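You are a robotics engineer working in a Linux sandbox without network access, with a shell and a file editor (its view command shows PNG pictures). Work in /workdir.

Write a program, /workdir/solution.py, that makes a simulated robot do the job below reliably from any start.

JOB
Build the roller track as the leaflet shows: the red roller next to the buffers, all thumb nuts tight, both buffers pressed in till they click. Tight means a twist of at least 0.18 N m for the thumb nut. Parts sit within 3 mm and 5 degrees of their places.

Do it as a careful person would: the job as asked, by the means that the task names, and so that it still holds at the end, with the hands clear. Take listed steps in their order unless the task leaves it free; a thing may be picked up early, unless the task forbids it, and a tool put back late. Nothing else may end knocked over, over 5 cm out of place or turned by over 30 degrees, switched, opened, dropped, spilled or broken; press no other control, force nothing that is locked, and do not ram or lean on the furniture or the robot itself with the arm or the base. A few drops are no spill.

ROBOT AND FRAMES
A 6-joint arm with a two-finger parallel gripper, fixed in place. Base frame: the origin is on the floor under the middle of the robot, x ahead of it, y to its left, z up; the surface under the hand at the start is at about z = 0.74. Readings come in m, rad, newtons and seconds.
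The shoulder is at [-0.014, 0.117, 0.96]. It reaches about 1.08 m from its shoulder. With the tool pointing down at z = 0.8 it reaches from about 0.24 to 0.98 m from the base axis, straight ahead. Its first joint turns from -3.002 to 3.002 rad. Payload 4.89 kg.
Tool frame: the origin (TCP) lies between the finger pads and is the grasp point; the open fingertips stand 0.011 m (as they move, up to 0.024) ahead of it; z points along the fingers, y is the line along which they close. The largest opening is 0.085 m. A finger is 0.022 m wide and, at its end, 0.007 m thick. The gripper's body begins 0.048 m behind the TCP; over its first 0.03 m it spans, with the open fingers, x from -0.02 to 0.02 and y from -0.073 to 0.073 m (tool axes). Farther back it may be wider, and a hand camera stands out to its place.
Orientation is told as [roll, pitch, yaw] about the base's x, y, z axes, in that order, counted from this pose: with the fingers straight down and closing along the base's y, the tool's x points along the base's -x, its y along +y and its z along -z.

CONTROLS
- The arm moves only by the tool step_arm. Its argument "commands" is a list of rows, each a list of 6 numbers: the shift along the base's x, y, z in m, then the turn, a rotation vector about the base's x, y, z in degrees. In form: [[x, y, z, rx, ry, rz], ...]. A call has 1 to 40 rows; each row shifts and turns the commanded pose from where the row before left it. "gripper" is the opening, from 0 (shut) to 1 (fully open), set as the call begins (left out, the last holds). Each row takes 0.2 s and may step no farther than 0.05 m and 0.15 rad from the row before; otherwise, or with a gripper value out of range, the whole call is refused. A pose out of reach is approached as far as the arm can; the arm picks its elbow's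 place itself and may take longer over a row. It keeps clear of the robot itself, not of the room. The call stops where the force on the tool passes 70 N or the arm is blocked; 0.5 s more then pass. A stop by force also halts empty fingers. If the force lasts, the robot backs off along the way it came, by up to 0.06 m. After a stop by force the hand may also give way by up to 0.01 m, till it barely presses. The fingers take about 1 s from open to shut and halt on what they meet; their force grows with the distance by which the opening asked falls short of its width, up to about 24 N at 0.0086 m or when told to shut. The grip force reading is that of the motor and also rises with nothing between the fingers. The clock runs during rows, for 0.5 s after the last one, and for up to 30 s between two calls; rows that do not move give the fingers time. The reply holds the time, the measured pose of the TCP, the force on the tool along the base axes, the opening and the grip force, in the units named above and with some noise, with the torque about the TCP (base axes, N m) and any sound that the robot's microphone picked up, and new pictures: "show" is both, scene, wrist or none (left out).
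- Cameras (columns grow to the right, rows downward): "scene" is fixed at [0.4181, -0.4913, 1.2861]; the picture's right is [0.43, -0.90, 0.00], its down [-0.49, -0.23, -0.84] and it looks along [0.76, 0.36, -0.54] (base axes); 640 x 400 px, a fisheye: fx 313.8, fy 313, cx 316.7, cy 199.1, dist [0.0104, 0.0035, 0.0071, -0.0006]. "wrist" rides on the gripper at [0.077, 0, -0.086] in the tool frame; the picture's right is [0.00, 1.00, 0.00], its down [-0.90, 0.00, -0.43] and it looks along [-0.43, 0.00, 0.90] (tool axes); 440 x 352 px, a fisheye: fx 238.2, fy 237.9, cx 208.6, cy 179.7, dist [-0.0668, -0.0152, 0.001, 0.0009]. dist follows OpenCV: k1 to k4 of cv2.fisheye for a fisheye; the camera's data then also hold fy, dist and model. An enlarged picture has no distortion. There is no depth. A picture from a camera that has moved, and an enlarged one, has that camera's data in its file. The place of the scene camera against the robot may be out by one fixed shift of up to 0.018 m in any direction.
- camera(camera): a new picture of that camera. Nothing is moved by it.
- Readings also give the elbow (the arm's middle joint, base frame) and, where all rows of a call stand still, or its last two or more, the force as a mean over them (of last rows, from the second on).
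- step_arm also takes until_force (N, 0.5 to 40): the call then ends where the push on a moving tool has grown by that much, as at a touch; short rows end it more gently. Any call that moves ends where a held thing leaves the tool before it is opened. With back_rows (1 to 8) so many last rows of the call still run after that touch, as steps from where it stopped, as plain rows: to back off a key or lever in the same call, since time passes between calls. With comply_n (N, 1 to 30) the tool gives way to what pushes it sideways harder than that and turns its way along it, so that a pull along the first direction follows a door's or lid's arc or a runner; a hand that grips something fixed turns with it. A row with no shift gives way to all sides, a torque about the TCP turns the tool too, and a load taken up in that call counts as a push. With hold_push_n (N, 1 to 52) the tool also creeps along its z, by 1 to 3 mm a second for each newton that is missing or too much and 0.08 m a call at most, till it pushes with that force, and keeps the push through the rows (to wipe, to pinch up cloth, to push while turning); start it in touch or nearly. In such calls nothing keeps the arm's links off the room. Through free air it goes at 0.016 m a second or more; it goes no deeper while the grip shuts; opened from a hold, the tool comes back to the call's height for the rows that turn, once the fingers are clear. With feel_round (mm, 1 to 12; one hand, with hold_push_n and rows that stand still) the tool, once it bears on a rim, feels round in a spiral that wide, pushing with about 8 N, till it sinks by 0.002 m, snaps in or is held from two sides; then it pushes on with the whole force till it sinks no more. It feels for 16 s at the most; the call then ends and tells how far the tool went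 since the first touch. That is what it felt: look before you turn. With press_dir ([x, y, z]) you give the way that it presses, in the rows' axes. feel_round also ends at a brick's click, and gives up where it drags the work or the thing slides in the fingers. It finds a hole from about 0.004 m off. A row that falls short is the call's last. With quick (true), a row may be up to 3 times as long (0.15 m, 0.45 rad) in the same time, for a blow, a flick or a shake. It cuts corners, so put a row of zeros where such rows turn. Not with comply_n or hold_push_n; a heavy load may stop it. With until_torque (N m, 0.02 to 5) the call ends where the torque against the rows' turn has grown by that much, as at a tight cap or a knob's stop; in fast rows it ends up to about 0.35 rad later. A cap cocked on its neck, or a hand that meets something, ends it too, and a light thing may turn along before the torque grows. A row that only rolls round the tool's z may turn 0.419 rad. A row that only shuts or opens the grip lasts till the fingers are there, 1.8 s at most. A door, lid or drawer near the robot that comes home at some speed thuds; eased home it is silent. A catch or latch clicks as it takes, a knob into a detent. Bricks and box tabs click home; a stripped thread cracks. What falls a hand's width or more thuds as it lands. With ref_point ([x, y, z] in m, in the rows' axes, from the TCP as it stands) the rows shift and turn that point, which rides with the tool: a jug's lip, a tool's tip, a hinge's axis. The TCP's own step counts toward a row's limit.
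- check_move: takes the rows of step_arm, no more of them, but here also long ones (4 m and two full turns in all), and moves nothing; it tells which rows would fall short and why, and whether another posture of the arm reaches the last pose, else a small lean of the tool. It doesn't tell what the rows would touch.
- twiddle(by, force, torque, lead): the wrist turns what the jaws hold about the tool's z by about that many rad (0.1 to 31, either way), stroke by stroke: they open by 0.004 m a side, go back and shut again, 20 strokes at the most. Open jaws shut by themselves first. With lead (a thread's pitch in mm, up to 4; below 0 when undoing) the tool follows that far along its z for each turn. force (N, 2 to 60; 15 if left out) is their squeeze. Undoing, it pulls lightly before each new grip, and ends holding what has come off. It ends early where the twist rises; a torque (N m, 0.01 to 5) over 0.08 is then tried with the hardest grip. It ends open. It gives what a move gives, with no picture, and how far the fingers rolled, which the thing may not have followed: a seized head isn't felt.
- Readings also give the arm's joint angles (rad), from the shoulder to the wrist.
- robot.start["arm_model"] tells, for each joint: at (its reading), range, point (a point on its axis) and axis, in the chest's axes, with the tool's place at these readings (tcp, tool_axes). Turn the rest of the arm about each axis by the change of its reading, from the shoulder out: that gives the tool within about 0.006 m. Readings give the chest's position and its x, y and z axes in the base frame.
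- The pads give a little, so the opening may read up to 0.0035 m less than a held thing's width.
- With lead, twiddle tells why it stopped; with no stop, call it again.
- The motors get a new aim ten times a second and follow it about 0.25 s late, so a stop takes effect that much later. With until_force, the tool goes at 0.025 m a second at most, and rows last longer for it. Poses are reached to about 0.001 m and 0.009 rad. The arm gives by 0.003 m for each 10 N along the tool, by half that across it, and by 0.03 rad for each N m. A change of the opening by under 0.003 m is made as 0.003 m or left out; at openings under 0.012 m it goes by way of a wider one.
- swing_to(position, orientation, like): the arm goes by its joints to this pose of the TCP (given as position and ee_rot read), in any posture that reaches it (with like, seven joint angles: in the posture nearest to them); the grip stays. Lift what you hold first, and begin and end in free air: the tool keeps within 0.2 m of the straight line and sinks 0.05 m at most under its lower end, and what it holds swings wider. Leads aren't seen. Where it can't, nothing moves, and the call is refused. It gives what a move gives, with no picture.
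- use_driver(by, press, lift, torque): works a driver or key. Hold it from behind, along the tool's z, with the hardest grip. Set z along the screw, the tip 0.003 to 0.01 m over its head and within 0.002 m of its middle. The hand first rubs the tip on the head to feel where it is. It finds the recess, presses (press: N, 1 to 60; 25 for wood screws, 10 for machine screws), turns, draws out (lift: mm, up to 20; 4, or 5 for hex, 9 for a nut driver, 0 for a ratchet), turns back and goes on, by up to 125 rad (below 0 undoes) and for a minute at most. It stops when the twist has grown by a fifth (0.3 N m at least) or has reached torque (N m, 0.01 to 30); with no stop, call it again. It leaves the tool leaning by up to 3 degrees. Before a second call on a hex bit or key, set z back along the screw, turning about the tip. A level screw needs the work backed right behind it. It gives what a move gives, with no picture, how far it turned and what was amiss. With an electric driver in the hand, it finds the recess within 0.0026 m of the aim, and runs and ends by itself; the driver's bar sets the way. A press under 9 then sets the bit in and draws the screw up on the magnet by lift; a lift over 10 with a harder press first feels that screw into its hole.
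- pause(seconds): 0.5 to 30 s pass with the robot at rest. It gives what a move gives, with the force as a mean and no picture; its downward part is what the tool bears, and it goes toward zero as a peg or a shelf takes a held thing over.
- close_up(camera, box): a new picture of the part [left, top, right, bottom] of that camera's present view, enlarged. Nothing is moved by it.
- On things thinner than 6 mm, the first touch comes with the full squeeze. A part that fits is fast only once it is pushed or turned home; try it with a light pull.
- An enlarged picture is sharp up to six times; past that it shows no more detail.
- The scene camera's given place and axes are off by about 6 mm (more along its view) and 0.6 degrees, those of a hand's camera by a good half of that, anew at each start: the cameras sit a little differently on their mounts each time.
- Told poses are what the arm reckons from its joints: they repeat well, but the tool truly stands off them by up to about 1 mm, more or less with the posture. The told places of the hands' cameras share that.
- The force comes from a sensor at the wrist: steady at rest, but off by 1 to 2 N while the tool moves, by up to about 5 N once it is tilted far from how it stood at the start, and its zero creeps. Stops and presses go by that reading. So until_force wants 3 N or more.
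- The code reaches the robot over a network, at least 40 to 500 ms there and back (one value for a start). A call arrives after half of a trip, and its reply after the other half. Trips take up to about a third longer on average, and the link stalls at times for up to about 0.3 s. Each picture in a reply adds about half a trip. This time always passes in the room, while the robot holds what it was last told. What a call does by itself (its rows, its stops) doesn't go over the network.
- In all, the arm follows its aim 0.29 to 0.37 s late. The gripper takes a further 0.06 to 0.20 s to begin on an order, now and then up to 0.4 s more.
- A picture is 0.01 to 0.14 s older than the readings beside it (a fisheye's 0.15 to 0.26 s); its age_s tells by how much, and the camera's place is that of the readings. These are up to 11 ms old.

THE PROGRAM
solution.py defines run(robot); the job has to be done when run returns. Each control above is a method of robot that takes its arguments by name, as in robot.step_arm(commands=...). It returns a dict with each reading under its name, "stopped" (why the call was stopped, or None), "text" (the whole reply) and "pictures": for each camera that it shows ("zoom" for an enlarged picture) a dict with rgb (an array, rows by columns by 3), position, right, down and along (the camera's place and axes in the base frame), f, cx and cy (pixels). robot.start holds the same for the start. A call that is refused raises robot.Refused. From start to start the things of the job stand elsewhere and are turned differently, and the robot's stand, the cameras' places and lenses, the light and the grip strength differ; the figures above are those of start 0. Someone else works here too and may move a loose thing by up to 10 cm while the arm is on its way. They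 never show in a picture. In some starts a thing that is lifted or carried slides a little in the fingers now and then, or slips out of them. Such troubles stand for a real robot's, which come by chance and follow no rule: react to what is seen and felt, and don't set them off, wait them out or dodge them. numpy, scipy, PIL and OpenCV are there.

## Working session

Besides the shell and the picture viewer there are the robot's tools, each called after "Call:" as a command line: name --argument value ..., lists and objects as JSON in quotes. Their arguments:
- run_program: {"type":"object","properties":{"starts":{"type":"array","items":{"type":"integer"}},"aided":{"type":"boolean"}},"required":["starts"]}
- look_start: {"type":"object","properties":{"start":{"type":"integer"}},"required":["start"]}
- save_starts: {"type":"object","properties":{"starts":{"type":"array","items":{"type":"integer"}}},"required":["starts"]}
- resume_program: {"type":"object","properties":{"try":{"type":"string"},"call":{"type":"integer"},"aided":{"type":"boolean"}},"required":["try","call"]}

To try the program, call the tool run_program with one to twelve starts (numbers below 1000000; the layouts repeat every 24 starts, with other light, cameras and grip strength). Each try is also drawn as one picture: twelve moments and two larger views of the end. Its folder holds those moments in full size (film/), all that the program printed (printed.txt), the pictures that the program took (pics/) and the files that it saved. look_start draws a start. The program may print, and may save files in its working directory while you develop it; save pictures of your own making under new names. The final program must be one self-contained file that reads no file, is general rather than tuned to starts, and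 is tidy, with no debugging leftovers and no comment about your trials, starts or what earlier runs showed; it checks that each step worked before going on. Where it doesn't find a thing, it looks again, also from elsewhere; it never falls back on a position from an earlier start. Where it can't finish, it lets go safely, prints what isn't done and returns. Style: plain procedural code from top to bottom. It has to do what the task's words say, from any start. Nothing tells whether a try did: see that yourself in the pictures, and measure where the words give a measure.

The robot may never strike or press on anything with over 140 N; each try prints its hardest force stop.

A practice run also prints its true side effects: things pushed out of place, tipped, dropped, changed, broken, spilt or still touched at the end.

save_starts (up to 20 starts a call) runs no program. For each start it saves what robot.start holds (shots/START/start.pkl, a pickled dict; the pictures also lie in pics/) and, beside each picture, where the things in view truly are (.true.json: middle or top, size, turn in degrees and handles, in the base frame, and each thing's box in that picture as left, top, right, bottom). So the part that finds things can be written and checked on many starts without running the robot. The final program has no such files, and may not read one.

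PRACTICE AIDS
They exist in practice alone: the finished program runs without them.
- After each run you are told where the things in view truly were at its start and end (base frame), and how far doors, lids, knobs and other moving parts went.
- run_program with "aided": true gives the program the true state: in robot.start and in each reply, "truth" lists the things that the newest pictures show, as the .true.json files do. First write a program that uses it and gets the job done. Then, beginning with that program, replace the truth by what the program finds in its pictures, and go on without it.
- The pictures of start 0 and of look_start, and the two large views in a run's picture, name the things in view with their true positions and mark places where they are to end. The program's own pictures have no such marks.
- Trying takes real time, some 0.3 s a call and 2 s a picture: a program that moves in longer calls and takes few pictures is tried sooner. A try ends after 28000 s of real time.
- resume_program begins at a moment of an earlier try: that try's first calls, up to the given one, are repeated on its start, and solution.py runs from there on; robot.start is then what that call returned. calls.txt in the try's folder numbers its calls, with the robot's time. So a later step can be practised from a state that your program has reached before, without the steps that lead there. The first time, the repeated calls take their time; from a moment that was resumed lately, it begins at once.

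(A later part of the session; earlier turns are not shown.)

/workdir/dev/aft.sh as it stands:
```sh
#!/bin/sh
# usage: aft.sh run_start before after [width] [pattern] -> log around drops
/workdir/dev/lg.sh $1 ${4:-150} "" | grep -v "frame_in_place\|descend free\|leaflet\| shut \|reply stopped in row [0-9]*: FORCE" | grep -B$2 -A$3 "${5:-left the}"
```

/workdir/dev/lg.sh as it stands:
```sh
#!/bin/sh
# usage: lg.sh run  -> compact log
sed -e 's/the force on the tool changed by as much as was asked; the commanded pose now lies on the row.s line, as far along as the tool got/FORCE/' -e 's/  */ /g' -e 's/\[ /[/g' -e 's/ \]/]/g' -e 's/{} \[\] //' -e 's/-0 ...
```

```bash
cd /workdir && dev/aft.sh 030_start56 0 2000 150 "STEP" | awk '/STEP thumb nut True/{n++} n>=4' | head -24; echo; grep -B3 -A3 "over \(17\|30\|6\)$" runs/030_*/log.txt | cut -c1-170 | sed -e 's/runs.030_start//' -e 's/log.txt//' | grep -v "descend\|fit " | head -30; echo; dev/aft.sh 030_start55 0 8 140 "869.4 c434 reply";  dev/aft.sh 030_start47 0 8 140 "1105.1 c437 reply"
```

```text
1894.1 c603 STEP thumb nut True
1894.1 c603 search buffer 12 0.86@0.980,-0.457 0.83@0.950,-0.527
1898.8 c605 search buffer 1 0.96@0.980,-0.455 0.95@0.947,-0.530
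1903.7 c609 fit 86 identify buffer share 0.85 up 0 at [980.46 -456.31 750.]
1903.7 c609 grasp cost 3.17 crowd 0.20 open 72 final False tilt 43 r 1.027 spare 0.037 [-6. -4.48 15.1 21.95 -21.95 88.04]
1911.2 c612 fit 87 pick buffer share 0.85 moved [0.05 0.17 0 0. 0 -0.29] at [980.61 -456.39 750.04]
1924.9 c618 pick buffer False 0.0723
1927.8 c620 search buffer 1 0.96@0.947,-0.530 0.93@1.043,-0.520
1930.0 c622 search buffer 1 0.95@0.947,-0.530 0.93@1.043,-0.520
1934.0 c626 fit 88 identify buffer share 0.83 up 0 at [947.83 -529.57 750.]
1934.0 c626 grasp cost 2.95 crowd 0.00 open 72 final False tilt 30 r 1.034 spare 0.002 [-6. 2.14 14.47 -11.77 -11.77 -89.44]
1939.1 c629 fit 89 pick buffer share 0.87 moved [-0.08 -0.34 0 0. 0 -0.11] at [948. -529.86 750.09]
1951.1 c634 pick buffer True 0.0519
1951.1 c634 carry 28 over 0
1965.2 c638 descend TOUCH off [0.13 -0.48 7.63] [0.07 -0.01 0.27]
1968.8 c640 put_down None
1973.3 c642 search buffer 1 0.88@0.720,-0.280
1978.6 c646 fit 90 identify buffer share 0.88 up 0 at [720.93 -279.64 750.]
1978.6 c646 grasp cost 0.00 crowd 0.00 open 34 final True tilt 60 r 0.718 spare 0.021 [21.64 0 13.65 0 60. 0.]
1988.0 c649 fit 91 pick buffer share 0.92 moved [0.17 0.18 0 0 0 0.35] at [721.13 -279.78 750.]
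1999.4 c654 pick buffer True 0.018
1999.4 c654 carry 29 over 1
2009.6 c658 fit 93 measure_load buffer share 0.45 moved [-0.06 0.18 0 0 0 0.01] at [527.18 -456.84 812.04]
2009.6 c658 true-est in tool axes [2.08 -1.1 5.77] yaw 103.0 tilt 1 [0.778, 0.835] held [-1.69 0 26.04 0 -60.22 0.]

44/-2006.5 c625   shut 0.0181
44/-2009.1 c626  pick buffer True 0.0181
44/:2009.1 c626   carry 33 over 17
44/-2021.0 c630    true-est in tool axes [ 1.64 -0.36  5.84] yaw -8.0 tilt 0 [0.777, 0.835] held [ -0.69   0.    25.4    0.   -59.99   0.  ]
--
44/-2168.8 c696   shut 0.0181
44/-2171.4 c697  pick buffer True 0.0181
44/:2171.4 c697   carry 33 over 30
44/-2183.4 c701    true-est in tool axes [0.69 0.19 6.28] yaw -18.0 tilt 3 [0.777, 0.835] held [ -1.23   0.    25.76   0.   -60.1    0.  ]
--
44/-2203.6 c703    pushed [0.7746, -0.2073, 0.8188] [-3.6, 0.0, 6.7]
44/-2203.6 c703    reply  {'the tool went since the first touch': [0.0013, 0.0021, -0.0007]} [] [0.7746, -0.2073, 0.8188] [-3.6, 0.0, 6.7] 0.0196
44/:2205.9 c704   carry 30 over 6
44/:2213.9 c706   carry 17 over 17
44/-2222.7 c710    true-est in tool axes [1.   0.27 5.84] yaw -17.0 tilt 4 [0.777, 0.836] held [ -1.61   0.    25.09   0.   -60.1    0.  ]

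 869.4 c434 reply INJECTED: the held thing left the tool [0.6292, 0.1392, 0.8905] [0.2, 0.9, -0.8] 0.0
 869.4 c434 TRAVEL SHORT [156.08 342.72 8.4]
 869.4 c434 lower_home False
 871.4 c436 search thumb nut 1 0.31@0.647,0.218
 873.6 c438 search thumb nut 1 0.41@0.780,0.338
 876.4 c442 fit 63 identify thumb nut NONE [780. 337.5 748.]
 884.1 c444 search thumb nut 1 0.78@0.828,0.140 0.74@0.810,0.013 0.38@0.965,-0.055 0.37@0.922,-0.015 0.32@0.928,0.005
 888.0 c448 fit 64 identify thumb nut share 0.97 up 0 at [809.13 13.62 748.]
 888.0 c448 grasp cost 0.00 crowd 0.00 open 40 final True tilt 0 r 0.749 spare 0.177 [0. 0 19.48 0 0. 0.]
1105.1 c437 reply INJECTED: the held thing left the tool [0.8584, -0.0201, 0.8896] [0.1, -0.6, 0.4] 0.0
1105.1 c437 TRAVEL SHORT [353.73 362.86 6.9]
1105.1 c437 lower_home False
1107.2 c439 search thumb nut 1 0.41@0.855,0.055 0.36@0.957,-0.170
1109.5 c441 search thumb nut 1 0.85@0.815,0.198 0.39@0.855,0.053
1113.9 c445 fit 62 identify thumb nut share 0.97 up 180 at [855.01 53.11 748.]
1113.9 c445 grasp cost 0.00 crowd 0.00 open 40 final False tilt 60 r 0.797 spare 0.136 [-12.87 0 -15.51 0 -120. -0.]
1124.7 c448 fit 63 pick thumb nut share 0.98 moved [0.11 1.42 0 0 0. 0.] at [853.66 52.64 748.]
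1136.5 c453 pick thumb nut True 0.0256
```

```bash
cd /workdir && dev/lg.sh 030_start56 150 "" | grep -A6 "fit 87 pick"; echo; dev/aft.sh 030_start47 0 42 140 "1136.5 c453 pick" | grep -v "carry\|true-est\|look_at\|press_home\|check_seat\|pushed\|measure_load"; grep -h "shut 0.0[345]" runs/0[23]*/log.txt | awk '{print $NF}' | tr '\n' ' '
```

```text
1911.2 c612 fit 87 pick buffer share 0.85 moved [0.05 0.17 0 0. 0 -0.29] at [980.61 -456.39 750.04]
1918.7 c615 descend free off [-0.04 -0.34 -0.08] [0.02 0.08 0.34]
1920.7 c616 shut 0.0
1924.9 c618 pick buffer False 0.0723
1927.8 c620 search buffer 1 0.96@0.947,-0.530 0.93@1.043,-0.520
1930.0 c622 search buffer 1 0.95@0.947,-0.530 0.93@1.043,-0.520
1934.0 c626 fit 88 identify buffer share 0.83 up 0 at [947.83 -529.57 750.]

1136.5 c453 pick thumb nut True 0.0256
1154.2 c458 descend TOUCH off [0.02 -0.27 7.43] [-0.3 -0.08 -0.02]
1157.8 c460 put_down None
1163.2 c462 search thumb nut 1 0.60@0.690,0.023
1168.5 c466 fit 64 identify thumb nut share 0.91 up 90 at [689.38 22.38 752.5]
1168.5 c466 grasp cost 0.00 crowd 0.00 open 40 final False tilt 60 r 0.630 spare 0.185 [-11.01 0 17.08 0 -30. 0.]
1181.6 c470 fit 65 pick thumb nut share 0.97 moved [0 0.51 0.88 -0.4 0 0.] at [689.03 21.43 752.5]
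1193.4 c475 pick thumb nut True 0.0248
1205.8 c478 descend TOUCH off [0.05 -0.53 7.92] [-0.06 -0.31 0.]
1209.5 c480 put_down None
1212.6 c482 search thumb nut 1 0.81@0.608,-0.007
1216.8 c486 fit 66 identify thumb nut share 0.96 up 0 at [606.82 -7.26 748.]
1216.8 c486 grasp cost 0.00 crowd 0.00 open 40 final True tilt 0 r 0.547 spare 0.233 [0. 0 19.48 0 0. 0.]
1222.2 c489 fit 67 pick thumb nut share 0.97 moved [0.26 0.01 0 0 0 -0.] at [607.08 -7.32 748.]
1234.2 c494 pick thumb nut True 0.0248
1249.2 c500 descend TOUCH off [0.31 -0.1 8.9] [-0.4 0 0.14]
1249.2 c500 lower_home True
1252.3 c502 reply {'heard': 'thud, thud'} [] [0.5044, -0.3833, 0.8343] [-0.8, -0.6, 0.4] 0.0336
1255.2 c503 reply the jaws are shut, and hold nothing {'fingers rolled': 0.0, 'strokes': 0} [] [0.5044, -0.3833, 0.8344] [-0.4, -0.5, 0.4] 0
1264.8 c507 search thumb nut 1 0.83@0.815,0.195 0.82@0.910,0.250 0.49@0.800,0.330
1269.2 c511 fit 70 identify thumb nut share 0.97 up 0 at [813.93 194.58 748.]
1269.2 c511 grasp cost 0.00 crowd 0.00 open 40 final True tilt 0 r 0.779 spare 0.147 [0. 0 19.48 0 0. 0.]
1275.5 c514 fit 71 pick thumb nut share 0.97 moved [0.16 0.12 0 0. 0 -0.] at [814.09 194.7 748.]
1287.3 c519 pick thumb nut True 0.0256
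1302.8 c525 descend TOUCH off [-0.57 -0.33 7.4] [-0.17 -0.11 0.04]
1302.8 c525 lower_home True
1370.2 c526 reply {'fingers rolled': 18.151, 'strokes': 7} [] [0.5044, -0.3832, 0.8324] [-0.3, -0.5, 0.3] 0.0384
1436.4 c528 reply {'fingers rolled': 15.708, 'strokes': 6} [] [0.5043, -0.3828, 0.8293] [-0.6, -0.8, 0.5] 0.0384
1474.3 c530 reply the twist at the wrist rose to the torque asked for {'fingers rolled': 4.398, 'strokes': 4} [] [0.5031, -0.382, 0.8303] [-
1481.1 c534 search frame 1 0.46@0.585,-0.290 0.15@0.743,-0.302
0.0528 0.0537 0.0537 0.0537 0.0531 0.0537 0.0537 0.0531 0.0532 0.0532 0.052 0.0524 0.052 0.0532 0.0532 0.0532 0.0532 0.0522 0.0444 0.0524 0.0529 0.0523 0.0523 0.0525 0.0525 0.0522 0.0519 0.0524 0.0532 0.0528 
```

```bash
cd /workdir && ls && wc -l src/*.py && cat build.sh && cat src/a_core.py
```

```text
__pycache__
build.sh
dev
m.png
m2.png
pics
runs
shots
solution.py
src
start0
truths.py
  142 src/a_core.py
  121 src/b_shapes.py
  289 src/c_vision.py
  322 src/d_plan.py
  359 src/e_job.py
 1233 total
#!/bin/sh
cd /workdir && cat src/*.py "$@" > solution.py && python -m py_compile solution.py && wc -l solution.py
"""Builds the roller track: steel rollers, red roller, guide rails, thumb nuts, buffers.

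Everything is found with the wrist camera. Poses are 4 x 4 matrices in the base frame, lengths are in metres.
"""
from types import SimpleNamespace

import cv2
import numpy as np
from scipy.spatial.transform import Rotation

# The arm and the hand.
LEVEL, FINGERS_DOWN = np.eye(4), np.diag([-1.0, 1.0, -1.0])
ARM_LENGTH, WRIST_SIDE, WRIST_STEP, HAND_LENGTH = 0.816, 0.134, 0.1, 0.242
ROLL_LIMIT = 3.03
FULL_OPENING = 0.085
STILL = [0.0] * 6

# The map of the bench.
CELL = 0.0025
MAP_CORNER = np.array([-0.15, -1.15])
MAP_SHAPE = (580, 920)
LEVELS = np.array([0, 8, 17, 25, 32, 46, 53, 62, 78, 100, 125, 150, 175, 200, 225, 250, 275, 300]) / 1000

# Colours as ranges of log(red / green), log(blue / green) and brightness, where the mat's brightness is 1.
MAT_COLOUR = np.array([0.75, 1.0, 0.79])
COLOURS = {
    'mat': [(-0.42, -0.19), (-0.38, -0.13), (0.42, 9)],
    'grey': [(-0.15, 0.12), (-0.25, 0.14), (0.55, 9)],
    'black': [(-0.19, 0.15), (-0.9, 0.3), (-1, 0.8)],
    'wood': [(0.12, 0.5), (-0.8, -0.22), (0.15, 9)],
    'yellow': [(-0.05, 0.4), (-9, -0.72), (0.3, 9)],
    'brass': [(-0.08, 0.5), (-9, -0.24), (0.2, 9)],
    'orange': [(0.45, 1.05), (-9, -0.58), (0.35, 9)],
    'red': [(0.65, 9), (-0.52, 0.05), (0.3, 9)],
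    'blue': [(-9, -0.15), (0.12, 9), (0.2, 9)],
}


# ---------------------------------------------------------------- geometry

def pose(shift=(0, 0, 0), turn=(0, 0, 0)):
    """A pose from a position and a rotation vector or matrix."""
    m = np.eye(4)
    m[:3, :3] = Rotation.from_rotvec(turn).as_matrix() if np.ndim(turn) == 1 else turn
    m[:3, 3] = shift
    return m


def inverse(m):
    return np.linalg.inv(m)


def apply(m, points):
    return np.asarray(points) @ m[:3, :3].T + m[:3, 3]


def unit(v):
    return v / np.maximum(np.linalg.norm(v, axis=-1, keepdims=True), 1e-12)


def about(axis, angle):
    """A turn about the x, y or z axis."""
    return pose(turn=angle * np.eye(3)['xyz'.index(axis)])


def raised(m, height):
    return pose((0, 0, height)) @ m


def hand_pose(position, yaw, tilt=0.0):
    """The tool with its fingers down, then tilted towards the direction yaw; the camera is on the side behind."""
    return pose(position) @ about('z', yaw) @ about('y', -tilt) @ pose(turn=FINGERS_DOWN)


def polar(job, point):
    """Bearing and distance of a point from the arm's first axis."""
    x, y = point[:2] - job.shoulder[:2]
    return np.arctan2(y, x), np.hypot(x, y)


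def from_polar(job, bearing, radius, z):
    return np.array([job.shoulder[0] + radius * np.cos(bearing), job.shoulder[1] + radius * np.sin(bearing), z])


def posture(job, tool):
    """The arm at a tool pose: its pan and wrist angles, the places of its three wrist joints, and how much reach is left."""
    centre = apply(tool, [0, 0, -HAND_LENGTH])
    bearing, radius = polar(job, centre)
    pan = bearing - np.arcsin(min(WRIST_SIDE / radius, 1.0))
    wrist = Rotation.from_matrix(about('z', -pan)[:3, :3] @ tool[:3, :3] @ FINGERS_DOWN).as_euler('YXZ')
    joints = apply(pose(centre) @ about('z', pan) @ about('y', wrist[0]),
                   [[0, 0, 0], [-WRIST_STEP, 0, 0], [-WRIST_STEP, -WRIST_SIDE, 0]])
    span = np.linalg.norm(joints[2] - job.shoulder)
    spare = min(ARM_LENGTH - span, span - 0.2, ROLL_LIMIT - abs(wrist[2]), 1.25 - abs(wrist[1]), 1.25 - wrist[0])
    return SimpleNamespace(angles=np.r_[pan, wrist], joints=joints, spare=spare)


def sweep(job, first, last):
    """Tool poses from first to last, round the arm's first axis, with the wrist turning within its limits."""
    ends = [np.r_[polar(job, m[:3, 3]), m[2, 3], posture(job, m).angles] for m in (first, last)]
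    change = np.abs(ends[1] - ends[0])
    count = int(max(np.linalg.norm(last[:3, 3] - first[:3, 3]) / 0.04, change[3:].sum() / 0.14)) + 1
    poses = []
    for bearing, radius, z, pan, *wrist in np.linspace(*ends, count + 1)[1:]:
        turn = about('z', pan)[:3, :3] @ Rotation.from_euler('YXZ', wrist).as_matrix() @ FINGERS_DOWN
        poses.append(pose(from_polar(job, bearing, radius, z), turn))
    return poses


# ---------------------------------------------------------------- moving

def note(job, reply):
    """Keeps the readings of a reply. If the fingers have lost their part, it will be looked for under them."""
    job.tool = pose(reply['position'], Rotation.from_euler('xyz', reply['ee_rot']).as_matrix() @ FINGERS_DOWN)
    job.width = reply['grip_width']
    if job.held and job.width < job.held.width - 0.005:
        job.leads[job.held.kind.name].insert(0, np.r_[job.tool[:2, 3], job.table + job.held.kind.height])
        job.held = None
    return reply


def move(job, poses, step=0.045, **options):
    """Takes the tool through the poses. Returns whether it got to the last."""
    rows, aim = [], job.tool
    for target in poses:
        shift = target[:3, 3] - aim[:3, 3]
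        turn = Rotation.from_matrix(target[:3, :3] @ aim[:3, :3].T).as_rotvec()
        count = int(max(np.linalg.norm(shift) / step, np.linalg.norm(turn) / 0.145)) + 1
        rows += np.diff(np.round(np.linspace(0, np.r_[shift, np.degrees(turn)], count + 1), 4), axis=0).tolist()
        aim = target
    rows += [STILL] * 3
    for first in range(0, len(rows), 40):
        reply = note(job, job.robot.step_arm(commands=np.round(rows[first:first + 40], 4).tolist(), **options))
        if reply['stopped']:
            return False
    return np.linalg.norm((job.tool - aim)[:3, 3]) < 0.004


def set_opening(job, width):
    note(job, job.robot.step_arm(commands=[STILL], gripper=float(np.clip(width / FULL_OPENING, 0, 1))))
```

```bash
cd /workdir && cat src/e_job.py
```

```text
# ---------------------------------------------------------------- picking up and putting down

def grip(width, opening, depth, tilt=0, along=0.0, yaw=0, lean=0, aside=None, lying=LEVEL, then=None, cost=0.0, final=False):
    """A way to hold a part that lies so, with the fingers' lowest corner depth under the part's middle.

    Only a final grip serves for fitting the part. Any other is for laying it down elsewhere, turned as then says.
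    """
    tilt, yaw, lean = np.radians([tilt, yaw, lean])
    aside = 0.005 * np.clip(tilt / 0.78, -1, 1) if aside is None else aside
    bite = (depth - (0.011 - abs(aside)) * abs(np.sin(tilt)) - (opening / 2 + 0.0065) * abs(np.sin(lean))) / np.cos(tilt)
    hand = hand_pose((along, 0, 0), yaw, tilt) @ about('x', lean) @ pose((-aside, 0, bite - finger_tip(width)))
    return SimpleNamespace(tool=inverse(lying) @ hand, width=width, opening=opening, cost=cost, final=final,
                           lying=lying, then=lying if then is None else then)


def grips_for(kind):
    """The ways to hold a part, the easiest first."""
    tilts = (15, -15, 28, -28, 38, -38, 45, -45, 51, -51)
    if kind is BUFFER:
        grips = [grip(0.02, opening, 0.008, -60, along, cost=cost + abs(along - 0.008) * 60, final=True)
                 for opening, cost in ((0.034, 0), (0.027, 0.4)) for along in (0.008, 0.004)]
        for tilt in (0, *tilts):
            cost = 1.5 + abs(tilt) / 60
            grips += [grip(0.02, opening, 0.008, tilt, along, yaw, cost=cost + extra + abs(along) * 40)
                      for yaw in (0, 180) for opening, extra in ((0.034, 0), (0.027, 0.4)) for along in (0, -0.012, 0.012)]
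            grips += [grip(0.02, 0.052, 0.008, tilt, 0, yaw, cost=cost + 0.8) for yaw in (25, -25, 155, -155)]
            grips += [grip(0.054, 0.072, 0.008, tilt, -0.006, yaw + skew, cost=cost + 1.2 + abs(skew) / 4)
                      for yaw in (90, -90) for skew in (0, 3, -3, 6, -6, 10, -10)]
    elif kind is NUT:
        grips = []
        for opening, cost in ((0.04, 0), (0.033, 0.4)):
            grips.append(grip(0.0255, opening, 0.0045, cost=cost, final=True))
            grips += [grip(0.0255, opening, depth, -60, aside=aside, lying=lying, then=then, cost=cost)
                      for depth, aside, lying, then in ((0.006, -0.007, NUT_ON_HEAD, NUT_ON_SIDE),
                                                        (0.0105, -0.001, NUT_ON_SIDE, LEVEL))]
            grips += [grip(0.0255, opening, depth, tilt, 0, yaw, lying=lying, cost=cost + 1.5 + abs(tilt) / 60)
                      for depth, yaw, lying in ((0.0055, 0, LEVEL), (0.0055, 0, NUT_ON_HEAD), (0.008, 0, NUT_ON_SIDE),
                                                (0.008, 180, NUT_ON_SIDE)) for tilt in (0, *tilts)]
            grips += [grip(0.016, opening - 0.009, 0.008, tilt, 0, yaw, lying=NUT_ON_SIDE, cost=cost + 2 + abs(tilt) / 60)
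                      for yaw in (90, -90) for tilt in (0, *tilts)]
    elif kind is RAIL:
        grips = [grip(0.018, opening, 0.0055, tilt, along, 0, lean, final=not tilt and abs(lean) < 8,
                      cost=extra + 2000 * along ** 2 + abs(lean) / 5 + 2.5 * bool(tilt) + abs(tilt) / 60)
                 for along in (0, -0.012, 0.012, -0.024, 0.024) for opening, extra in ((0.032, 0), (0.025, 0.4))
                 for tilt, lean in [(0, 0), (0, 5), (0, -5), (0, 12), (0, -12)] + [(tilt, 0) for tilt in tilts[:6]]]
        grips += [grip(0.016, 0.022, -0.003, yaw=yaw, lying=RAIL_ON_SIDE, then=RAIL_TOPPLING) for yaw in (0, 180)]
        grips += [grip(0.016, 0.026, 0.006, tilt, 0, yaw, lying=RAIL_ON_SIDE, cost=2.5 + abs(tilt) / 60)
                  for yaw in (0, 180) for tilt in tilts[:6]]
    else:
        grips = [grip(0.03, opening, depth, tilt, along, cost=extra + 3000 * along ** 2 + 2.5 * bool(tilt),
                      final=not tilt and abs(along) < 0.02)
                 for opening, depth, extra in ((0.045, 0.011, 0), (0.038, 0.011, 0.5), (0.038, 0.006, 0.9))
                 for along in (0, -0.012, 0.012, -0.028, 0.028) for tilt in (0, *tilts[:6])]
    return sorted(grips, key=lambda hold: hold.cost)


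def turns_for(kind):
    """The turns that leave a part looking the same."""
    if kind in (NUT, BUFFER):
        return [about('xyz'[kind.axis], angle) for angle in np.radians(np.arange(0, 360, 15))]
    return [LEVEL, about('z', np.pi)]


def same_side_up(first, second):
    return first[2, :3] @ second[2, :3] > 0.7


def plan_grasp(job, part):
    """The best grip for a part where it lies, and the part's pose turned to suit it."""
    in_cradle = part.kind in ROLLERS and np.abs(apply(part.place, AXLE_ENDS)[:, 2] - job.table - CRADLE_Z).max() < 0.005
    measure_room(job, ignore=apply(part.place, CRADLE_BAY if in_cradle else corners(part.kind)))
    places = [part.place @ turn for turn in turns_for(part.kind)]
    best = (np.inf, None, None)
    for hold in grips_for(part.kind):
        pieces = hand_pieces(hold.opening)
        for place in places if hold.cost < best[0] else []:
            tool = place @ hold.tool
            suits = hold.final or same_side_up(place, hold.lying)
            if suits and abs(tool[2, 1]) < 0.22 and tool[2, 2] < -0.45 and posture(job, raised(tool, 0.05)).spare > 0:
                cost = hold.cost + crowding(job, tool, pieces) + 0.03 * abs(posture(job, tool).angles[3])
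                cost += 2 * sum((np.abs(tool - miss) < [0.1, 0.1, 0.1, 0.006]).all() for miss in job.misses)
                best = min(best, (cost, hold, place), key=lambda choice: choice[0])
    return best[1:]


def descend(job, goal, force=6.0):
    """Lowers the tool to a pose in stages, each making up for the lag of the last. Returns False if it touches first."""
    for height, step in ((0.014, 0.005), (0.007, 0.003), (0.0, 0.002)):
        if job.tool[2, 3] > goal[2, 3] + height + 0.002 or not height:
            if not move(job, [raised(goal, height)], step, until_force=force):
                return False
    return True


def release(job, opening):
    """Opens the fingers and takes the hand back and up."""
    job.held = None
    set_opening(job, opening)
    back = job.tool @ pose((0, 0, -0.015))
    move(job, [back, raised(back, 0.04)], 0.016)


def between_pads(place):
    """A part's pose in the tool's axes once the pads have centred and squared it."""
    pitch = as_vector(place @ pose(turn=FINGERS_DOWN))[4]
    return pose(place[:3, 3] * [1, 0, 1]) @ about('y', pitch) @ pose(turn=FINGERS_DOWN)


def pick(job, part):
    """Takes a part up, after a last look from close by. Returns whether it is in the hand."""
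    kind = part.kind
    hold, place = plan_grasp(job, part)
    if hold is None:
        return False
    job.leads[kind.name].insert(0, place[:3, 3])
    set_opening(job, hold.opening)
    measure_room(job)
    if not travel(job, raised(place @ hold.tool, 0.05)):
        job.misses.append(place @ hold.tool)
        return False
    views = [zoom(job, apply(place, corners(kind)))] + part.views * part.leaning
    place, share = fit(job, kind, place, views, freedom_of(kind, place, part.leaning), 0.005)
    tool = place @ hold.tool
    if share < 0.62 * part.share or np.linalg.norm((tool - job.tool)[:2, 3]) > 0.007:
        job.misses.append(tool)
        return False
    if not descend(job, tool):
        short = job.tool[2, 3] - tool[2, 3]
        move(job, [raised(job.tool, 0.0015)])
        if short > 0.003:
            job.misses.append(tool)
            move(job, [raised(tool, 0.05)])
            return False
    in_hand = inverse(job.tool) @ place
    set_opening(job, 0)
    if not hold.width - 0.003 < job.width < hold.width + 0.002:
        job.misses.append(tool)
        release(job, hold.opening)
        return False
    job.leads[kind.name].pop(0)
    squared = between_pads(in_hand) if hold.final else inverse(hold.tool)
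    job.held = SimpleNamespace(kind=kind, place=squared, width=job.width, hold=hold)
    move(job, [raised(job.tool, 0.05)], 0.012)
    return job.held is not None


def put_down(job):
    """Lays the held part on a free spot of the mat, so that it is easy to take up again."""
    kind, hold, to_tool = job.held.kind, job.held.hold, inverse(job.held.place)
    measure_room(job)
    later = next(other for other in grips_for(kind) if same_side_up(other.lying, hold.then))
    body = apply(hold.then @ to_tool, load_points(job))
    height = -apply(hold.then, corners(kind))[:, 2].min()
    spots = map_points(job.table + height)[::12, ::12].reshape(-1, 3)
    radii = np.linalg.norm(spots[:, :2] - job.shoulder[:2], axis=1)
    costs = 2 * np.abs(radii - 0.62) + np.linalg.norm(spots - job.tool[:3, 3], axis=1)
    costs += 40 * np.maximum(0.08 - np.minimum(room_at(job, spots, height), distance_to(~job.bench)[::12, ::12].ravel()), 0)
    costs += 5 * np.array([on_frame(job, spot) for spot in spots]) + 5 * ~job.bench[::12, ::12].ravel()
    pieces, later_pieces = hand_pieces(hold.opening), hand_pieces(later.opening)
    best = (np.inf, pose(np.r_[job.tool[:2, 3], job.table + height]))
    for i in np.argsort(costs)[:120]:
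        for yaw in np.radians(np.arange(0, 360, 20)) if costs[i] < best[0] else []:
            spot = pose(spots[i]) @ about('z', yaw)
            cost = costs[i] + crowding(job, raised(spot @ hold.then @ to_tool, 0.005), pieces)
            cost += 100 * max(0.04 - room_at(job, apply(spot, body), 1).min(), 0)
            cost += min(crowding(job, spot @ later.lying @ later.tool, later_pieces), 20)
            best = min(best, (cost, spot), key=lambda choice: choice[0])
    spot = best[1]
    tool = spot @ hold.then @ to_tool
    travel(job, raised(tool, 0.05))
    if job.held:
        descend(job, raised(tool, -0.006), 4.0)
        release(job, hold.opening)
        job.leads[kind.name].insert(0, spot[:3, 3])
        job.heights[footprint(apply(spot, body))] = 2 * height


# ---------------------------------------------------------------- fitting the parts

def measure_load(job):
    """Looks whether the part has slid in the fingers."""
    held = job.held
    points = load_points(job)
    view = zoom(job, apply(job.tool, points[points[:, 0] > -0.03]))
    guess = job.tool @ held.place
    place, share = fit(job, held.kind, guess, [view], (0.01, 0.001, 0, 0, 0, 0.003 * (held.kind is not NUT)), 0.004)
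    if share > (0.3 if held.kind is BUFFER else 0.5):
        held.place = between_pads(inverse(job.tool) @ place)


def frame_in_place(job, seat):
    """Whether the view past the held part shows the frame where it was."""
    place, share = fit(job, assembly(job, parts_count=True), job.frame, [snap(job)], (0.003, 0.003, 0, 0, 0, 0.01),
                       0.004, load=load_points(job))
    return share > 0.35 and np.linalg.norm(((place - job.frame) @ seat)[:2, 3]) < 0.002


def hover(job, step, height):
    """Brings the held part over its seat and measures it there. Returns the tool's pose for seating it, or None."""
    held = job.held
    for measured in (False, True):
        measure_room(job)
        pieces = hand_pieces(job.width + 0.008)
        choices = []
        for turn in turns_for(step.kind):
            tool = job.frame @ step.seat @ turn @ inverse(held.place)
            arm = posture(job, tool)
            cost = crowding(job, tool, pieces) + 0.05 * abs(arm.angles[3] - posture(job, job.tool).angles[3])
            choices.append((cost + 10 * (arm.spare < 0.03), len(choices), step.seat @ turn, tool))
        _, _, seat, tool = min(choices)
        if not (travel(job, raised(tool, height + 0.025)) and move(job, [raised(tool, height)], 0.01, until_force=8.0)
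                and job.held):
            return None
        if measured or frame_in_place(job, seat):
            measure_load(job)
            return job.frame @ seat @ inverse(held.place)
        move(job, [raised(job.tool, 0.03)])
        if not look_at_frame(job) or not job.held:
            return None


def lower_home(job, step, height, lowest, highest, feel=0):
    """Lowers the held part till it bears, between lowest and highest over its seat; with feel, it feels round for it."""
    for _ in range(3):
        tool = hover(job, step, height)
        if tool is None:
            return False
        descend(job, raised(tool, lowest - 0.003))
        if feel and job.held and job.tool[2, 3] > tool[2, 3] + highest:
            note(job, job.robot.step_arm(commands=[STILL] * 3, hold_push_n=8, feel_round=feel, press_dir=[0, 0, -1]))
        off = (job.tool - tool)[:3, 3]
        if job.held and lowest < off[2] < highest and np.linalg.norm(off[:2]) < 0.007:
            return True
        move(job, [raised(job.tool, height + 0.02)], 0.012)
        if not job.held or not look_at_frame(job) or not job.held:
            return False
    return False


def fit_roller(job, step):
    if lower_home(job, step, 0.03, -0.007, 0.006):
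        release(job, 0.039)
        return True
    return False


def fit_rail(job, step):
    if lower_home(job, step, 0.04, -0.005, 0.008, feel=3):
        release(job, 0.027)
        return True
    return False


def fit_nut(job, step):
    """Sets the nut on its stud and turns it till the twist is well over what the job asks."""
    if not lower_home(job, SimpleNamespace(kind=NUT, seat=raised(step.seat, THREAD_RUN)), 0.025, -0.004, 0.003, feel=3):
        return False
    centred = job.tool @ pose(job.held.place[:3, 3] * [1, 1, 0])
    job.held = None
    if np.linalg.norm((centred - job.tool)[:3, 3]) > 0.001:
        set_opening(job, 0.034)
        move(job, [centred])
    for _ in range(6):
        reply = note(job, job.robot.twiddle(by=31, force=15, torque=NUT_TWIST, lead=1.0))
        tight = 'rose to the torque' in reply['text']
        if tight or 'nothing' in reply['text']:
            break
        move(job, [pose(centred[:3, 3] - [0, 0, THREAD_RUN / 2], job.tool[:3, :3])])
    release(job, 0.04)
    return tight


def fit_buffer(job, step):
    if lower_home(job, step, 0.025, -0.006, 0.005, feel=3):
        release(job, 0.03)
        return True
    return False


def press_home(job, step, force):
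    """Presses on the middle of a fitted part with the shut fingertips. Returns whether it stands at its proper height."""
    body = apply(job.frame @ step.seat, corners(step.kind))
    top = np.r_[(job.frame @ step.seat)[:2, 3], body[:, 2].max() + finger_tip(0)]
    yaws = np.arctan2(job.frame[1, 0], job.frame[0, 0]) + np.pi / 2 * np.arange(4)
    tool = min((hand_pose(top, yaw) for yaw in yaws), key=lambda tool: crowding(job, tool, hand_pieces(0))
               + 0.05 * abs(posture(job, tool).angles[3] - posture(job, job.tool).angles[3]))
    set_opening(job, 0)
    if not travel(job, raised(tool, 0.04)):
        return False
    descend(job, raised(tool, 0.003), 4.0)
    if job.tool[2, 3] < tool[2, 3] + 0.009:
        note(job, job.robot.step_arm(commands=[STILL] * 10, hold_push_n=force))
    home = abs(job.tool[2, 3] - tool[2, 3]) < 0.002
    move(job, [raised(job.tool, 0.04)], 0.01)
    set_opening(job, 0.06)
    return home


def check_seat(job, step):
    """Feels whether the step's part is in its place and all the way down; a buffer is pressed in by this."""
    return any(look_at_frame(job) and press_home(job, step, 30 if step.kind is BUFFER else 6) for _ in range(2))


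def list_steps():
    """The leaflet's steps in their order, each with its part's pose in the frame's axes."""
    steps = [(STEEL_ROLLER if x < SLOT_X[-1] else RED_ROLLER, fit_roller, pose((x, 0, SLOT_Z), (0, 0, np.pi / 2)))
             for x in SLOT_X]
    steps += [(RAIL, fit_rail, pose((0, y, RAIL_Z))) for y in (-STUD_Y, STUD_Y)]
    steps += [(NUT, fit_nut, pose((x, y, RAIL_Z + 0.016))) for y in (-STUD_Y, STUD_Y) for x in (-STUD_X, STUD_X)]
    steps += [(BUFFER, fit_buffer, pose((SOCKET_X, y, SOCKET_Z + 0.0228), (0, -np.pi / 2, 0)))
              for y in (-SOCKET_Y, SOCKET_Y)]
    return [SimpleNamespace(kind=kind, fit=fit_part, seat=seat, done=False) for kind, fit_part, seat in steps]


def do_step(job, step):
    """Finds a part, fits it and checks it, trying again as long as that makes sense."""
    job.misses = []
    for _ in range(12):
        part = find_part(job, step.kind)
        if part is None:
            return
        if not pick(job, part):
            continue
        if job.held.hold.final and step.fit(job, step):
            step.done = True
            step.done = check_seat(job, step)
            if step.done:
                return
            job.leads[step.kind.name].insert(0, (job.frame @ step.seat)[:3, 3])
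        elif job.held:
            put_down(job)


def begin(robot):
    start = robot.start
    job = SimpleNamespace(robot=robot, shoulder=np.add(start['chest position'], start['arm_model']['point'][0]),
                          table=0.74, mount=np.eye(4), gain=None, held=None, frame=None, leaflet=None, surveys=0,
                          bench=np.zeros(MAP_SHAPE, bool), heights=np.zeros(MAP_SHAPE), steps=list_steps())
    note(job, start)
    job.lens = snap(job)
    measure_room(job)
    return job


def run(robot):
    job = begin(robot)
    try:
        if find_frame(job):
            for step in job.steps:
                do_step(job, step)
                if not step.done:
                    break
    except robot.Refused as refusal:
        print('The robot refused a call:', refusal)
        if job.held:
            put_down(job)
    move(job, [raised(job.tool, 0.04)])
    missing = [step.kind.name for step in job.steps if not step.done]
    print('Not fitted: ' + ', '.join(missing) if missing else 'The roller track is built.')
```

```bash
cd /workdir && cat src/d_plan.py
```

```text
# ---------------------------------------------------------------- keeping clear of things

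def footprint(points, margin=0.0):
    """The cells of the map under a convex body."""
    mask = np.zeros(MAP_SHAPE, np.uint8)
    hull = cv2.convexHull(to_cells(points)[:, ::-1].astype(np.int32))
    cv2.fillConvexPoly(mask, hull, 1)
    if margin:
        cv2.polylines(mask, [hull], True, 1, int(2 * margin / CELL))
    return mask > 0


def distance_to(mask):
    return cv2.distanceTransform((~mask).astype(np.uint8), cv2.DIST_L2, 5) * CELL


def carve(job, view):
    """Lowers the map wherever the camera sees through to the mat or to something known to be low."""
    floor = np.ones(view.rgb.shape[:2], np.float32)
    for colour, height in (('blue', 0.045), ('red', 0.045), ('wood', 0.031), ('yellow', 0.016), ('mat', 0.0)):
        floor[has_colour(view.rgb, colour) > 0.5] = height
    floor[clear_pixels(job, view) == 0] = 1
    floor[[0, -1]] = floor[:, [0, -1]] = 1
    floor = cv2.dilate(floor, np.ones((2, 2)))
    ground = map_points(job.table)
    near = job.bench & (np.linalg.norm(ground[..., :2] - view.told[:2, 3], axis=-1) < 0.55)
    for level in LEVELS:
        cells = near & (job.heights > level)
        pixels = np.rint(project(job, view, ground[cells] + [0, 0, level])).astype(int)
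        column, row = np.clip(pixels, 0, np.array(floor.shape[::-1]) - 1).T
        job.heights[cells] = np.where(floor[row, column] <= level, level, job.heights[cells])


def assembly(job, parts_count=False):
    """The frame with the parts that sit in it. Unless they count too, these only hide some of its outline."""
    bodies = [(step.seat, *step.kind.pieces[0]) for step in job.steps if step.done]
    fitted = [(colour if parts_count else None, apply(seat, body)) for seat, colour, body in bodies]
    return SimpleNamespace(pieces=FRAME.pieces + fitted, rims=[])


def measure_room(job, ignore=None):
    """For each level, how far every cell is from anything higher; the body ignore doesn't count."""
    heights = job.heights.copy()
    bodies = [] if job.leaflet is None else [apply(job.leaflet, piece) for _, piece in LEAFLET.pieces]
    if bodies:
        heights[footprint(bodies[0], 0.01)] = 0
    if job.frame is not None:
        heights[footprint(apply(job.frame, corners(FRAME)), 0.006)] = 0
        bodies += [apply(job.frame, piece) for _, piece in assembly(job).pieces]
        bodies += [apply(job.frame, lathe('z', [(STUD_TOP, 0.004)], (x, y, 0), 8))
                   for x in (-STUD_X, STUD_X) for y in (-STUD_Y, STUD_Y)]
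    if ignore is not None:
        heights[footprint(ignore, 0.005)] = 0
    for body in bodies:
        under = footprint(body)
        heights[under] = np.maximum(heights[under], body[:, 2].max() - job.table)
    job.room = np.stack([np.minimum(distance_to(heights > level), 0.3) - distance_to(heights <= level)
                         for level in LEVELS])


def room_at(job, points, headroom=0.0):
    level = np.searchsorted(LEVELS, points[:, 2] - job.table - headroom, 'right') - 1
    return job.room[(np.maximum(level, 0), *to_cells(points).T)]


def crowding(job, tool, pieces):
    """How near the arm and the hand's pieces come to things: 0 is clear, 1 a touch, inf out of reach."""
    arm = posture(job, tool)
    if arm.spare < 0:
        return np.inf
    forearm = np.linspace(arm.joints[2], job.shoulder, 12)[1:4] + [0, 0, 0.015]
    balls = [((np.vstack([arm.joints, forearm])[:, None] + WRIST_BALL).reshape(-1, 3), 0.025)]
    total = 0.0
    for points, margin in balls + [(apply(tool, cloud), margin) for cloud, margin in pieces]:
        lowest = points[:, 2].min() - job.table
        if lowest < 0.0012:
            return np.inf
        gap = min(room_at(job, points, margin / 2).min(), 2 * lowest)
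        total += np.clip(1 - gap / margin, 0, 2.5) ** 2
    return total


def load_points(job):
    """Points all over the held part, in the tool's axes."""
    low, high = corners(job.held.kind).min(0), corners(job.held.kind).max(0)
    slices = [box((x, *low[1:]), (x, *high[1:])) for x in np.linspace(low[0], high[0], 13)]
    return apply(job.held.place, np.vstack(slices))


def travel(job, goal):
    """Goes to a pose by the lowest and shortest way that is clear. Returns whether it got there.

    A part that is small enough to be lost between the rollers is carried round the frame.
    """
    pieces = hand_pieces(job.width) + ([(load_points(job), 0.015)] if job.held else [])
    small = job.held is not None and job.held.kind in (NUT, BUFFER)
    ways = [(0.0, [])]
    for height in (0.15, 0.23, 0.37):
        z = max(job.table + height, job.tool[2, 3], goal[2, 3])
        ways += [(height, [waypoint(job, end, z, radius) for end in (job.tool, goal)]) for radius in (1.2, 0.72, 0.56)]
        if small:
            ways += [(height, [waypoint(job, job.tool, z, 1.2), *way]) for way in ways_round_frame(job, goal, z)]
    best = (np.inf, None)
    for height, way in ways:
        stops = [job.tool, *way, goal]
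        path = [m for first, last in zip(stops, stops[1:]) for m in sweep(job, first, last)]
        cost = 0.02 * len(path) + 2 * height + 0.3 * sum(small and on_frame(job, m[:3, 3], 0.02) for m in path)
        if cost < best[0]:
            cost += sum(min(crowding(job, m, pieces), 100) for m in path)
            best = min(best, (cost, path), key=lambda choice: choice[0])
    return move(job, best[1])


def ways_round_frame(job, goal, z):
    """Lists of stops at the height z that pass up to two corners of the frame and end outside it, beside the goal."""
    ring = np.array([[1, 1], [-1, 1], [-1, -1], [1, -1]]) * ROUND_FRAME
    beside = apply(inverse(job.frame), goal[:3, 3])[:2]
    beside /= np.abs(beside / ROUND_FRAME).max()
    ways = []
    for passed in [[]] + [[i] for i in range(4)] + [[i, (i + turn) % 4] for i in range(4) for turn in (1, -1)]:
        points = [np.r_[apply(job.frame, [x, y, 0])[:2], z] for x, y in [*ring[passed], beside]]
        turns = [about('z', polar(job, point)[0] - polar(job, goal[:3, 3])[0]) @ goal for point in points]
        ways.append([pose(point, turn[:3, :3]) for point, turn in zip(points, turns)])
    return ways


def waypoint(job, end, z, radius):
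    """The pose end at the height z, drawn in to the radius, or farther if the arm's reach asks for it."""
    bearing, distance = polar(job, end[:3, 3])
    for distance in min(distance, radius) - np.arange(0, 0.3, 0.02):
        stop = pose(from_polar(job, bearing, distance, z), end[:3, :3])
        if np.linalg.norm(posture(job, stop).joints[2] - job.shoulder) < ARM_LENGTH - 0.005:
            break
    return stop


def go_and_look(job, point, unlike=None, distances=(0.32, 0.42), yaws=None):
    """Takes a picture of a point from a free place that has it in sight, and from another side than the view unlike."""
    bearing, _ = polar(job, point)
    pieces = hand_pieces(job.width) + ([(load_points(job), 0.015)] if job.held else [])
    choices = []
    for yaw in bearing + np.radians([-60, -30, 0, 30, 60]) if yaws is None else yaws:
        for tilt in np.radians([0, 12, 24, 36]):
            for distance in distances:
                tool = viewing_pose(job, point, yaw, tilt, distance)
                sight = unit(apply(tool, job.eye) - point)
                hidden = room_at(job, point + np.outer(np.arange(0.07, 0.3, 0.02), sight)) < 0.012
                cost = crowding(job, tool, pieces) + 0.3 * hidden.sum() + tilt + 2 * distance
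                cost += 0.05 * abs(posture(job, tool).angles[3] - posture(job, job.tool).angles[3])
                if unlike is not None:
                    cost += 10 * max(0.33 - np.linalg.norm(sight - unit(unlike.told[:3, 3] - point)), 0)
                choices.append((cost, len(choices), tool))
    if min(choices)[0] < np.inf:
        travel(job, min(choices)[2])
    return snap(job)


# ---------------------------------------------------------------- looking over the bench

def survey(job):
    """Takes pictures all over the mat, from other places each time, and never leaves the space above it."""
    shift = (0.0, 0.5, 0.25, 0.75)[job.surveys % 4]
    job.surveys += 1
    stations = [hand_pose(from_polar(job, bearing, radius, job.table + 0.37), bearing, tilt)
                for radius, tilt in ((0.53 - 0.12 * shift, 0.15 - 0.2 * shift), (0.78 - 0.05 * shift, 0.24))
                for bearing in np.radians(20 * (np.arange(-5, 6) + shift))]
    ground = map_points(job.table)
    views = [snap(job)]
    while True:
        mat = cv2.erode((mosaic(job, views[-1:], 'mat', ground) > 0.7).astype(np.uint8), np.ones((9, 9))) > 0
        job.bench = footprint(ground[mat | job.bench])
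        inside = distance_to(~job.bench)
        ahead = [(np.linalg.norm(tool[:3, 3] - job.tool[:3, 3]), i) for i, tool in enumerate(stations)
                 if inside[tuple(to_cells(tool[:3, 3]))] > 0.08]
        if not ahead:
            break
        travel(job, stations.pop(min(ahead)[1]))
        views.append(snap(job))
    job.views = views
    draw_map(job)


def draw_map(job):
    """Works out from the survey how high things may stand on each cell, and where the leaflet is."""
    job.heights = np.where(job.bench, LEVELS[-1], np.minimum(1.5 * distance_to(job.bench), LEVELS[-1]))
    job.heights[~job.bench & (np.linalg.norm(map_points(0)[..., :2] - job.shoulder[:2], axis=-1) < 0.5)] = 0
    for view in job.views:
        carve(job, view)
    leaflets = search(job, LEAFLET, job.views, least=0.55)
    job.leaflet = leaflets[0][1] if leaflets else job.leaflet
    job.leads = {}
    measure_room(job)


def find_frame(job):
    """Finds the frame, and calibrates the wrist camera on it from several sides. Returns whether that worked."""
    for _ in range(3):
        survey(job)
        for _, spot in search(job, FRAME, job.views, least=0.55)[:1]:
            job.frame = raised(spot, -FRAME.height)
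            if look_at_frame(job, rough=True) and calibrate(job):
                draw_map(job)
                return True
    return False


def calibrate(job):
    """Fits the camera's place on the hand and the bench's height, and tells the frame's ends apart."""
    middle = apply(job.frame, [0, 0, 0.02])
    bearing, _ = polar(job, middle)
    views = []
    for yaw, tilt, distance, aside in ((80, 0, 0.31, -0.3), (80, 10, 0.2, 0), (0, 25, 0.31, 0), (0, 0, 0.42, 0.3),
                                       (-80, 25, 0.31, -0.2), (-100, 0, 0.2, 0), (-160, -10, 0.31, 0)):
        tool = viewing_pose(job, middle, bearing + np.radians(yaw), np.radians(tilt), distance, aside)
        if crowding(job, tool, hand_pieces(job.width)) < 1:
            travel(job, tool)
            views.append(snap(job))
    if len(views) < 3:
        return False
    job.frame, _ = fit(job, assembly(job), job.frame, views, (0.02, 0.02, 0.01, 0, 0, 0.1), 0.012, calibrate=True)
    if abs(job.frame[2, 3] - job.table) < 0.005:
        job.frame[2, 3] = job.table
    job.frame, share = fit(job, assembly(job), job.frame, views, (0.03, 0.03, 0, 0, 0, 0.2), 0.004, calibrate=True)
    if share < 0.4:
        job.mount = np.eye(4)
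        return False
    job.table = job.frame[2, 3]
    if socket_contrast(job, views, -SOCKET_X) > socket_contrast(job, views, SOCKET_X):
        job.frame = job.frame @ about('z', np.pi)
    return True


def socket_contrast(job, views, x):
    """How much darker the places for two sockets in the frame's end bar at x look than the bar beside them."""
    points = apply(job.frame, [[[x, side * y, SOCKET_Z] for side in (-1, 1)] for y in (SOCKET_Y, 0.65 * SOCKET_Y)])
    total = 0.0
    for view in views:
        pixels = project(job, view, points)
        socket, bar = sample(view.rgb.sum(-1), pixels) + 0.01
        total += (sample(clear_pixels(job, view), pixels).min(0) * (1 - socket / bar)).sum()
    return total


def look_at_frame(job, rough=False):
    """Measures where the frame stands now, looking around for it if it has been moved. Returns the view or None."""
    for distance in (0.3, 0.42, 0.32, 0.36):
        measure_room(job)
        yaws = np.arctan2(job.frame[1, 0], job.frame[0, 0]) + np.array([-0.5, 0.5]) * np.pi
        view = go_and_look(job, apply(job.frame, [0, 0, 0.02]), distances=[distance], yaws=yaws)
        load = load_points(job) if job.held else None
        freedom = (0.02, 0.02, 0.01 * rough, 0, 0, 0.1)
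        place, share = fit(job, assembly(job), job.frame, [view], freedom, load=load)
        spots = search(job, FRAME, [view], job.frame[:3, 3], 0.16, 0.1) if share < 0.6 else []
        for _, spot in spots[:1]:
            guess = raised(spot, -FRAME.height) @ about('z', np.pi * (spot[:2, 0] @ job.frame[:2, 0] < 0))
            place, share = max((place, share), fit(job, assembly(job), guess, [view], freedom, load=load),
                               key=lambda result: result[1])
        if share > 0.45:
            shift = np.linalg.norm(place[:2, 3] - job.frame[:2, 3])
            job.frame = pose([*place[:2, 3], job.table], place[:3, :3])
            if shift < 0.02:
                measure_room(job)
                return view
    return None


def may_be_loose(job, kind, place):
    """Whether a find is on the bench within reach, and neither a drawing on the leaflet nor a fitted part."""
    if job.leaflet is not None and (np.abs(apply(inverse(job.leaflet), place[:3, 3])[:2]) < (0.21, 0.097)).all():
        return False
    seats = [job.frame @ step.seat for step in job.steps if step.done and step.kind is kind]
    if any(np.linalg.norm((seat - place)[:2, 3]) < 0.015 for seat in seats):
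        return False
    return job.bench[tuple(to_cells(place[:3, 3]))] and polar(job, place[:3, 3])[1] < 1.13


def inspect(job, kind, point):
    """Looks from two sides for a loose part near the point. Returns it or None."""
    for _ in range(2):
        first = go_and_look(job, point)
        spots = [(np.linalg.norm(spot[:2, 3] - point[:2]) - 0.2 * score, i, spot)
                 for i, (score, spot) in enumerate(search(job, kind, [first], point, 0.18))
                 if may_be_loose(job, kind, spot)]
        if not spots:
            return None
        spot = min(spots)[2]
        far, point = np.linalg.norm(spot[:2, 3] - point[:2]) > 0.04, spot[:3, 3]
        if not far:
            break
    around = apply(spot, corners(kind) * 1.1)
    zooms = [zoom(job, around)]
    second = go_and_look(job, point, unlike=first)
    zooms.append(zoom(job, around))
    part = identify(job, kind, spot, zooms)
    for view in (first, second):
        carve(job, view)
    return part


def find_part(job, kind):
    """Finds a loose part of a kind, those on the frame first and then the nearest. Returns it or None."""
    for attempt in range(3):
        if attempt:
            survey(job)
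        if kind.name not in job.leads:
            ranked = [(-1 if on_frame(job, spot[:3, 3]) else polar(job, spot[:3, 3])[1], score, spot[:3, 3])
                      for score, spot in search(job, kind, job.views) if may_be_loose(job, kind, spot)]
            ranked.sort(key=lambda lead: lead[0] if lead[1] > 0.55 else 3 - lead[1])
            job.leads[kind.name] = [point for _, _, point in ranked[:8]]
        leads = job.leads[kind.name]
        while leads:
            part = inspect(job, kind, leads.pop(0))
            if part:
                leads[:] = [point for point in leads if np.linalg.norm(point[:2] - part.place[:2, 3]) > 0.025]
                return part
    return None


def on_frame(job, point, margin=0.01):
    return (np.abs(apply(inverse(job.frame), point)[:2]) < FRAME_SIZE / 2 + margin).all()
```

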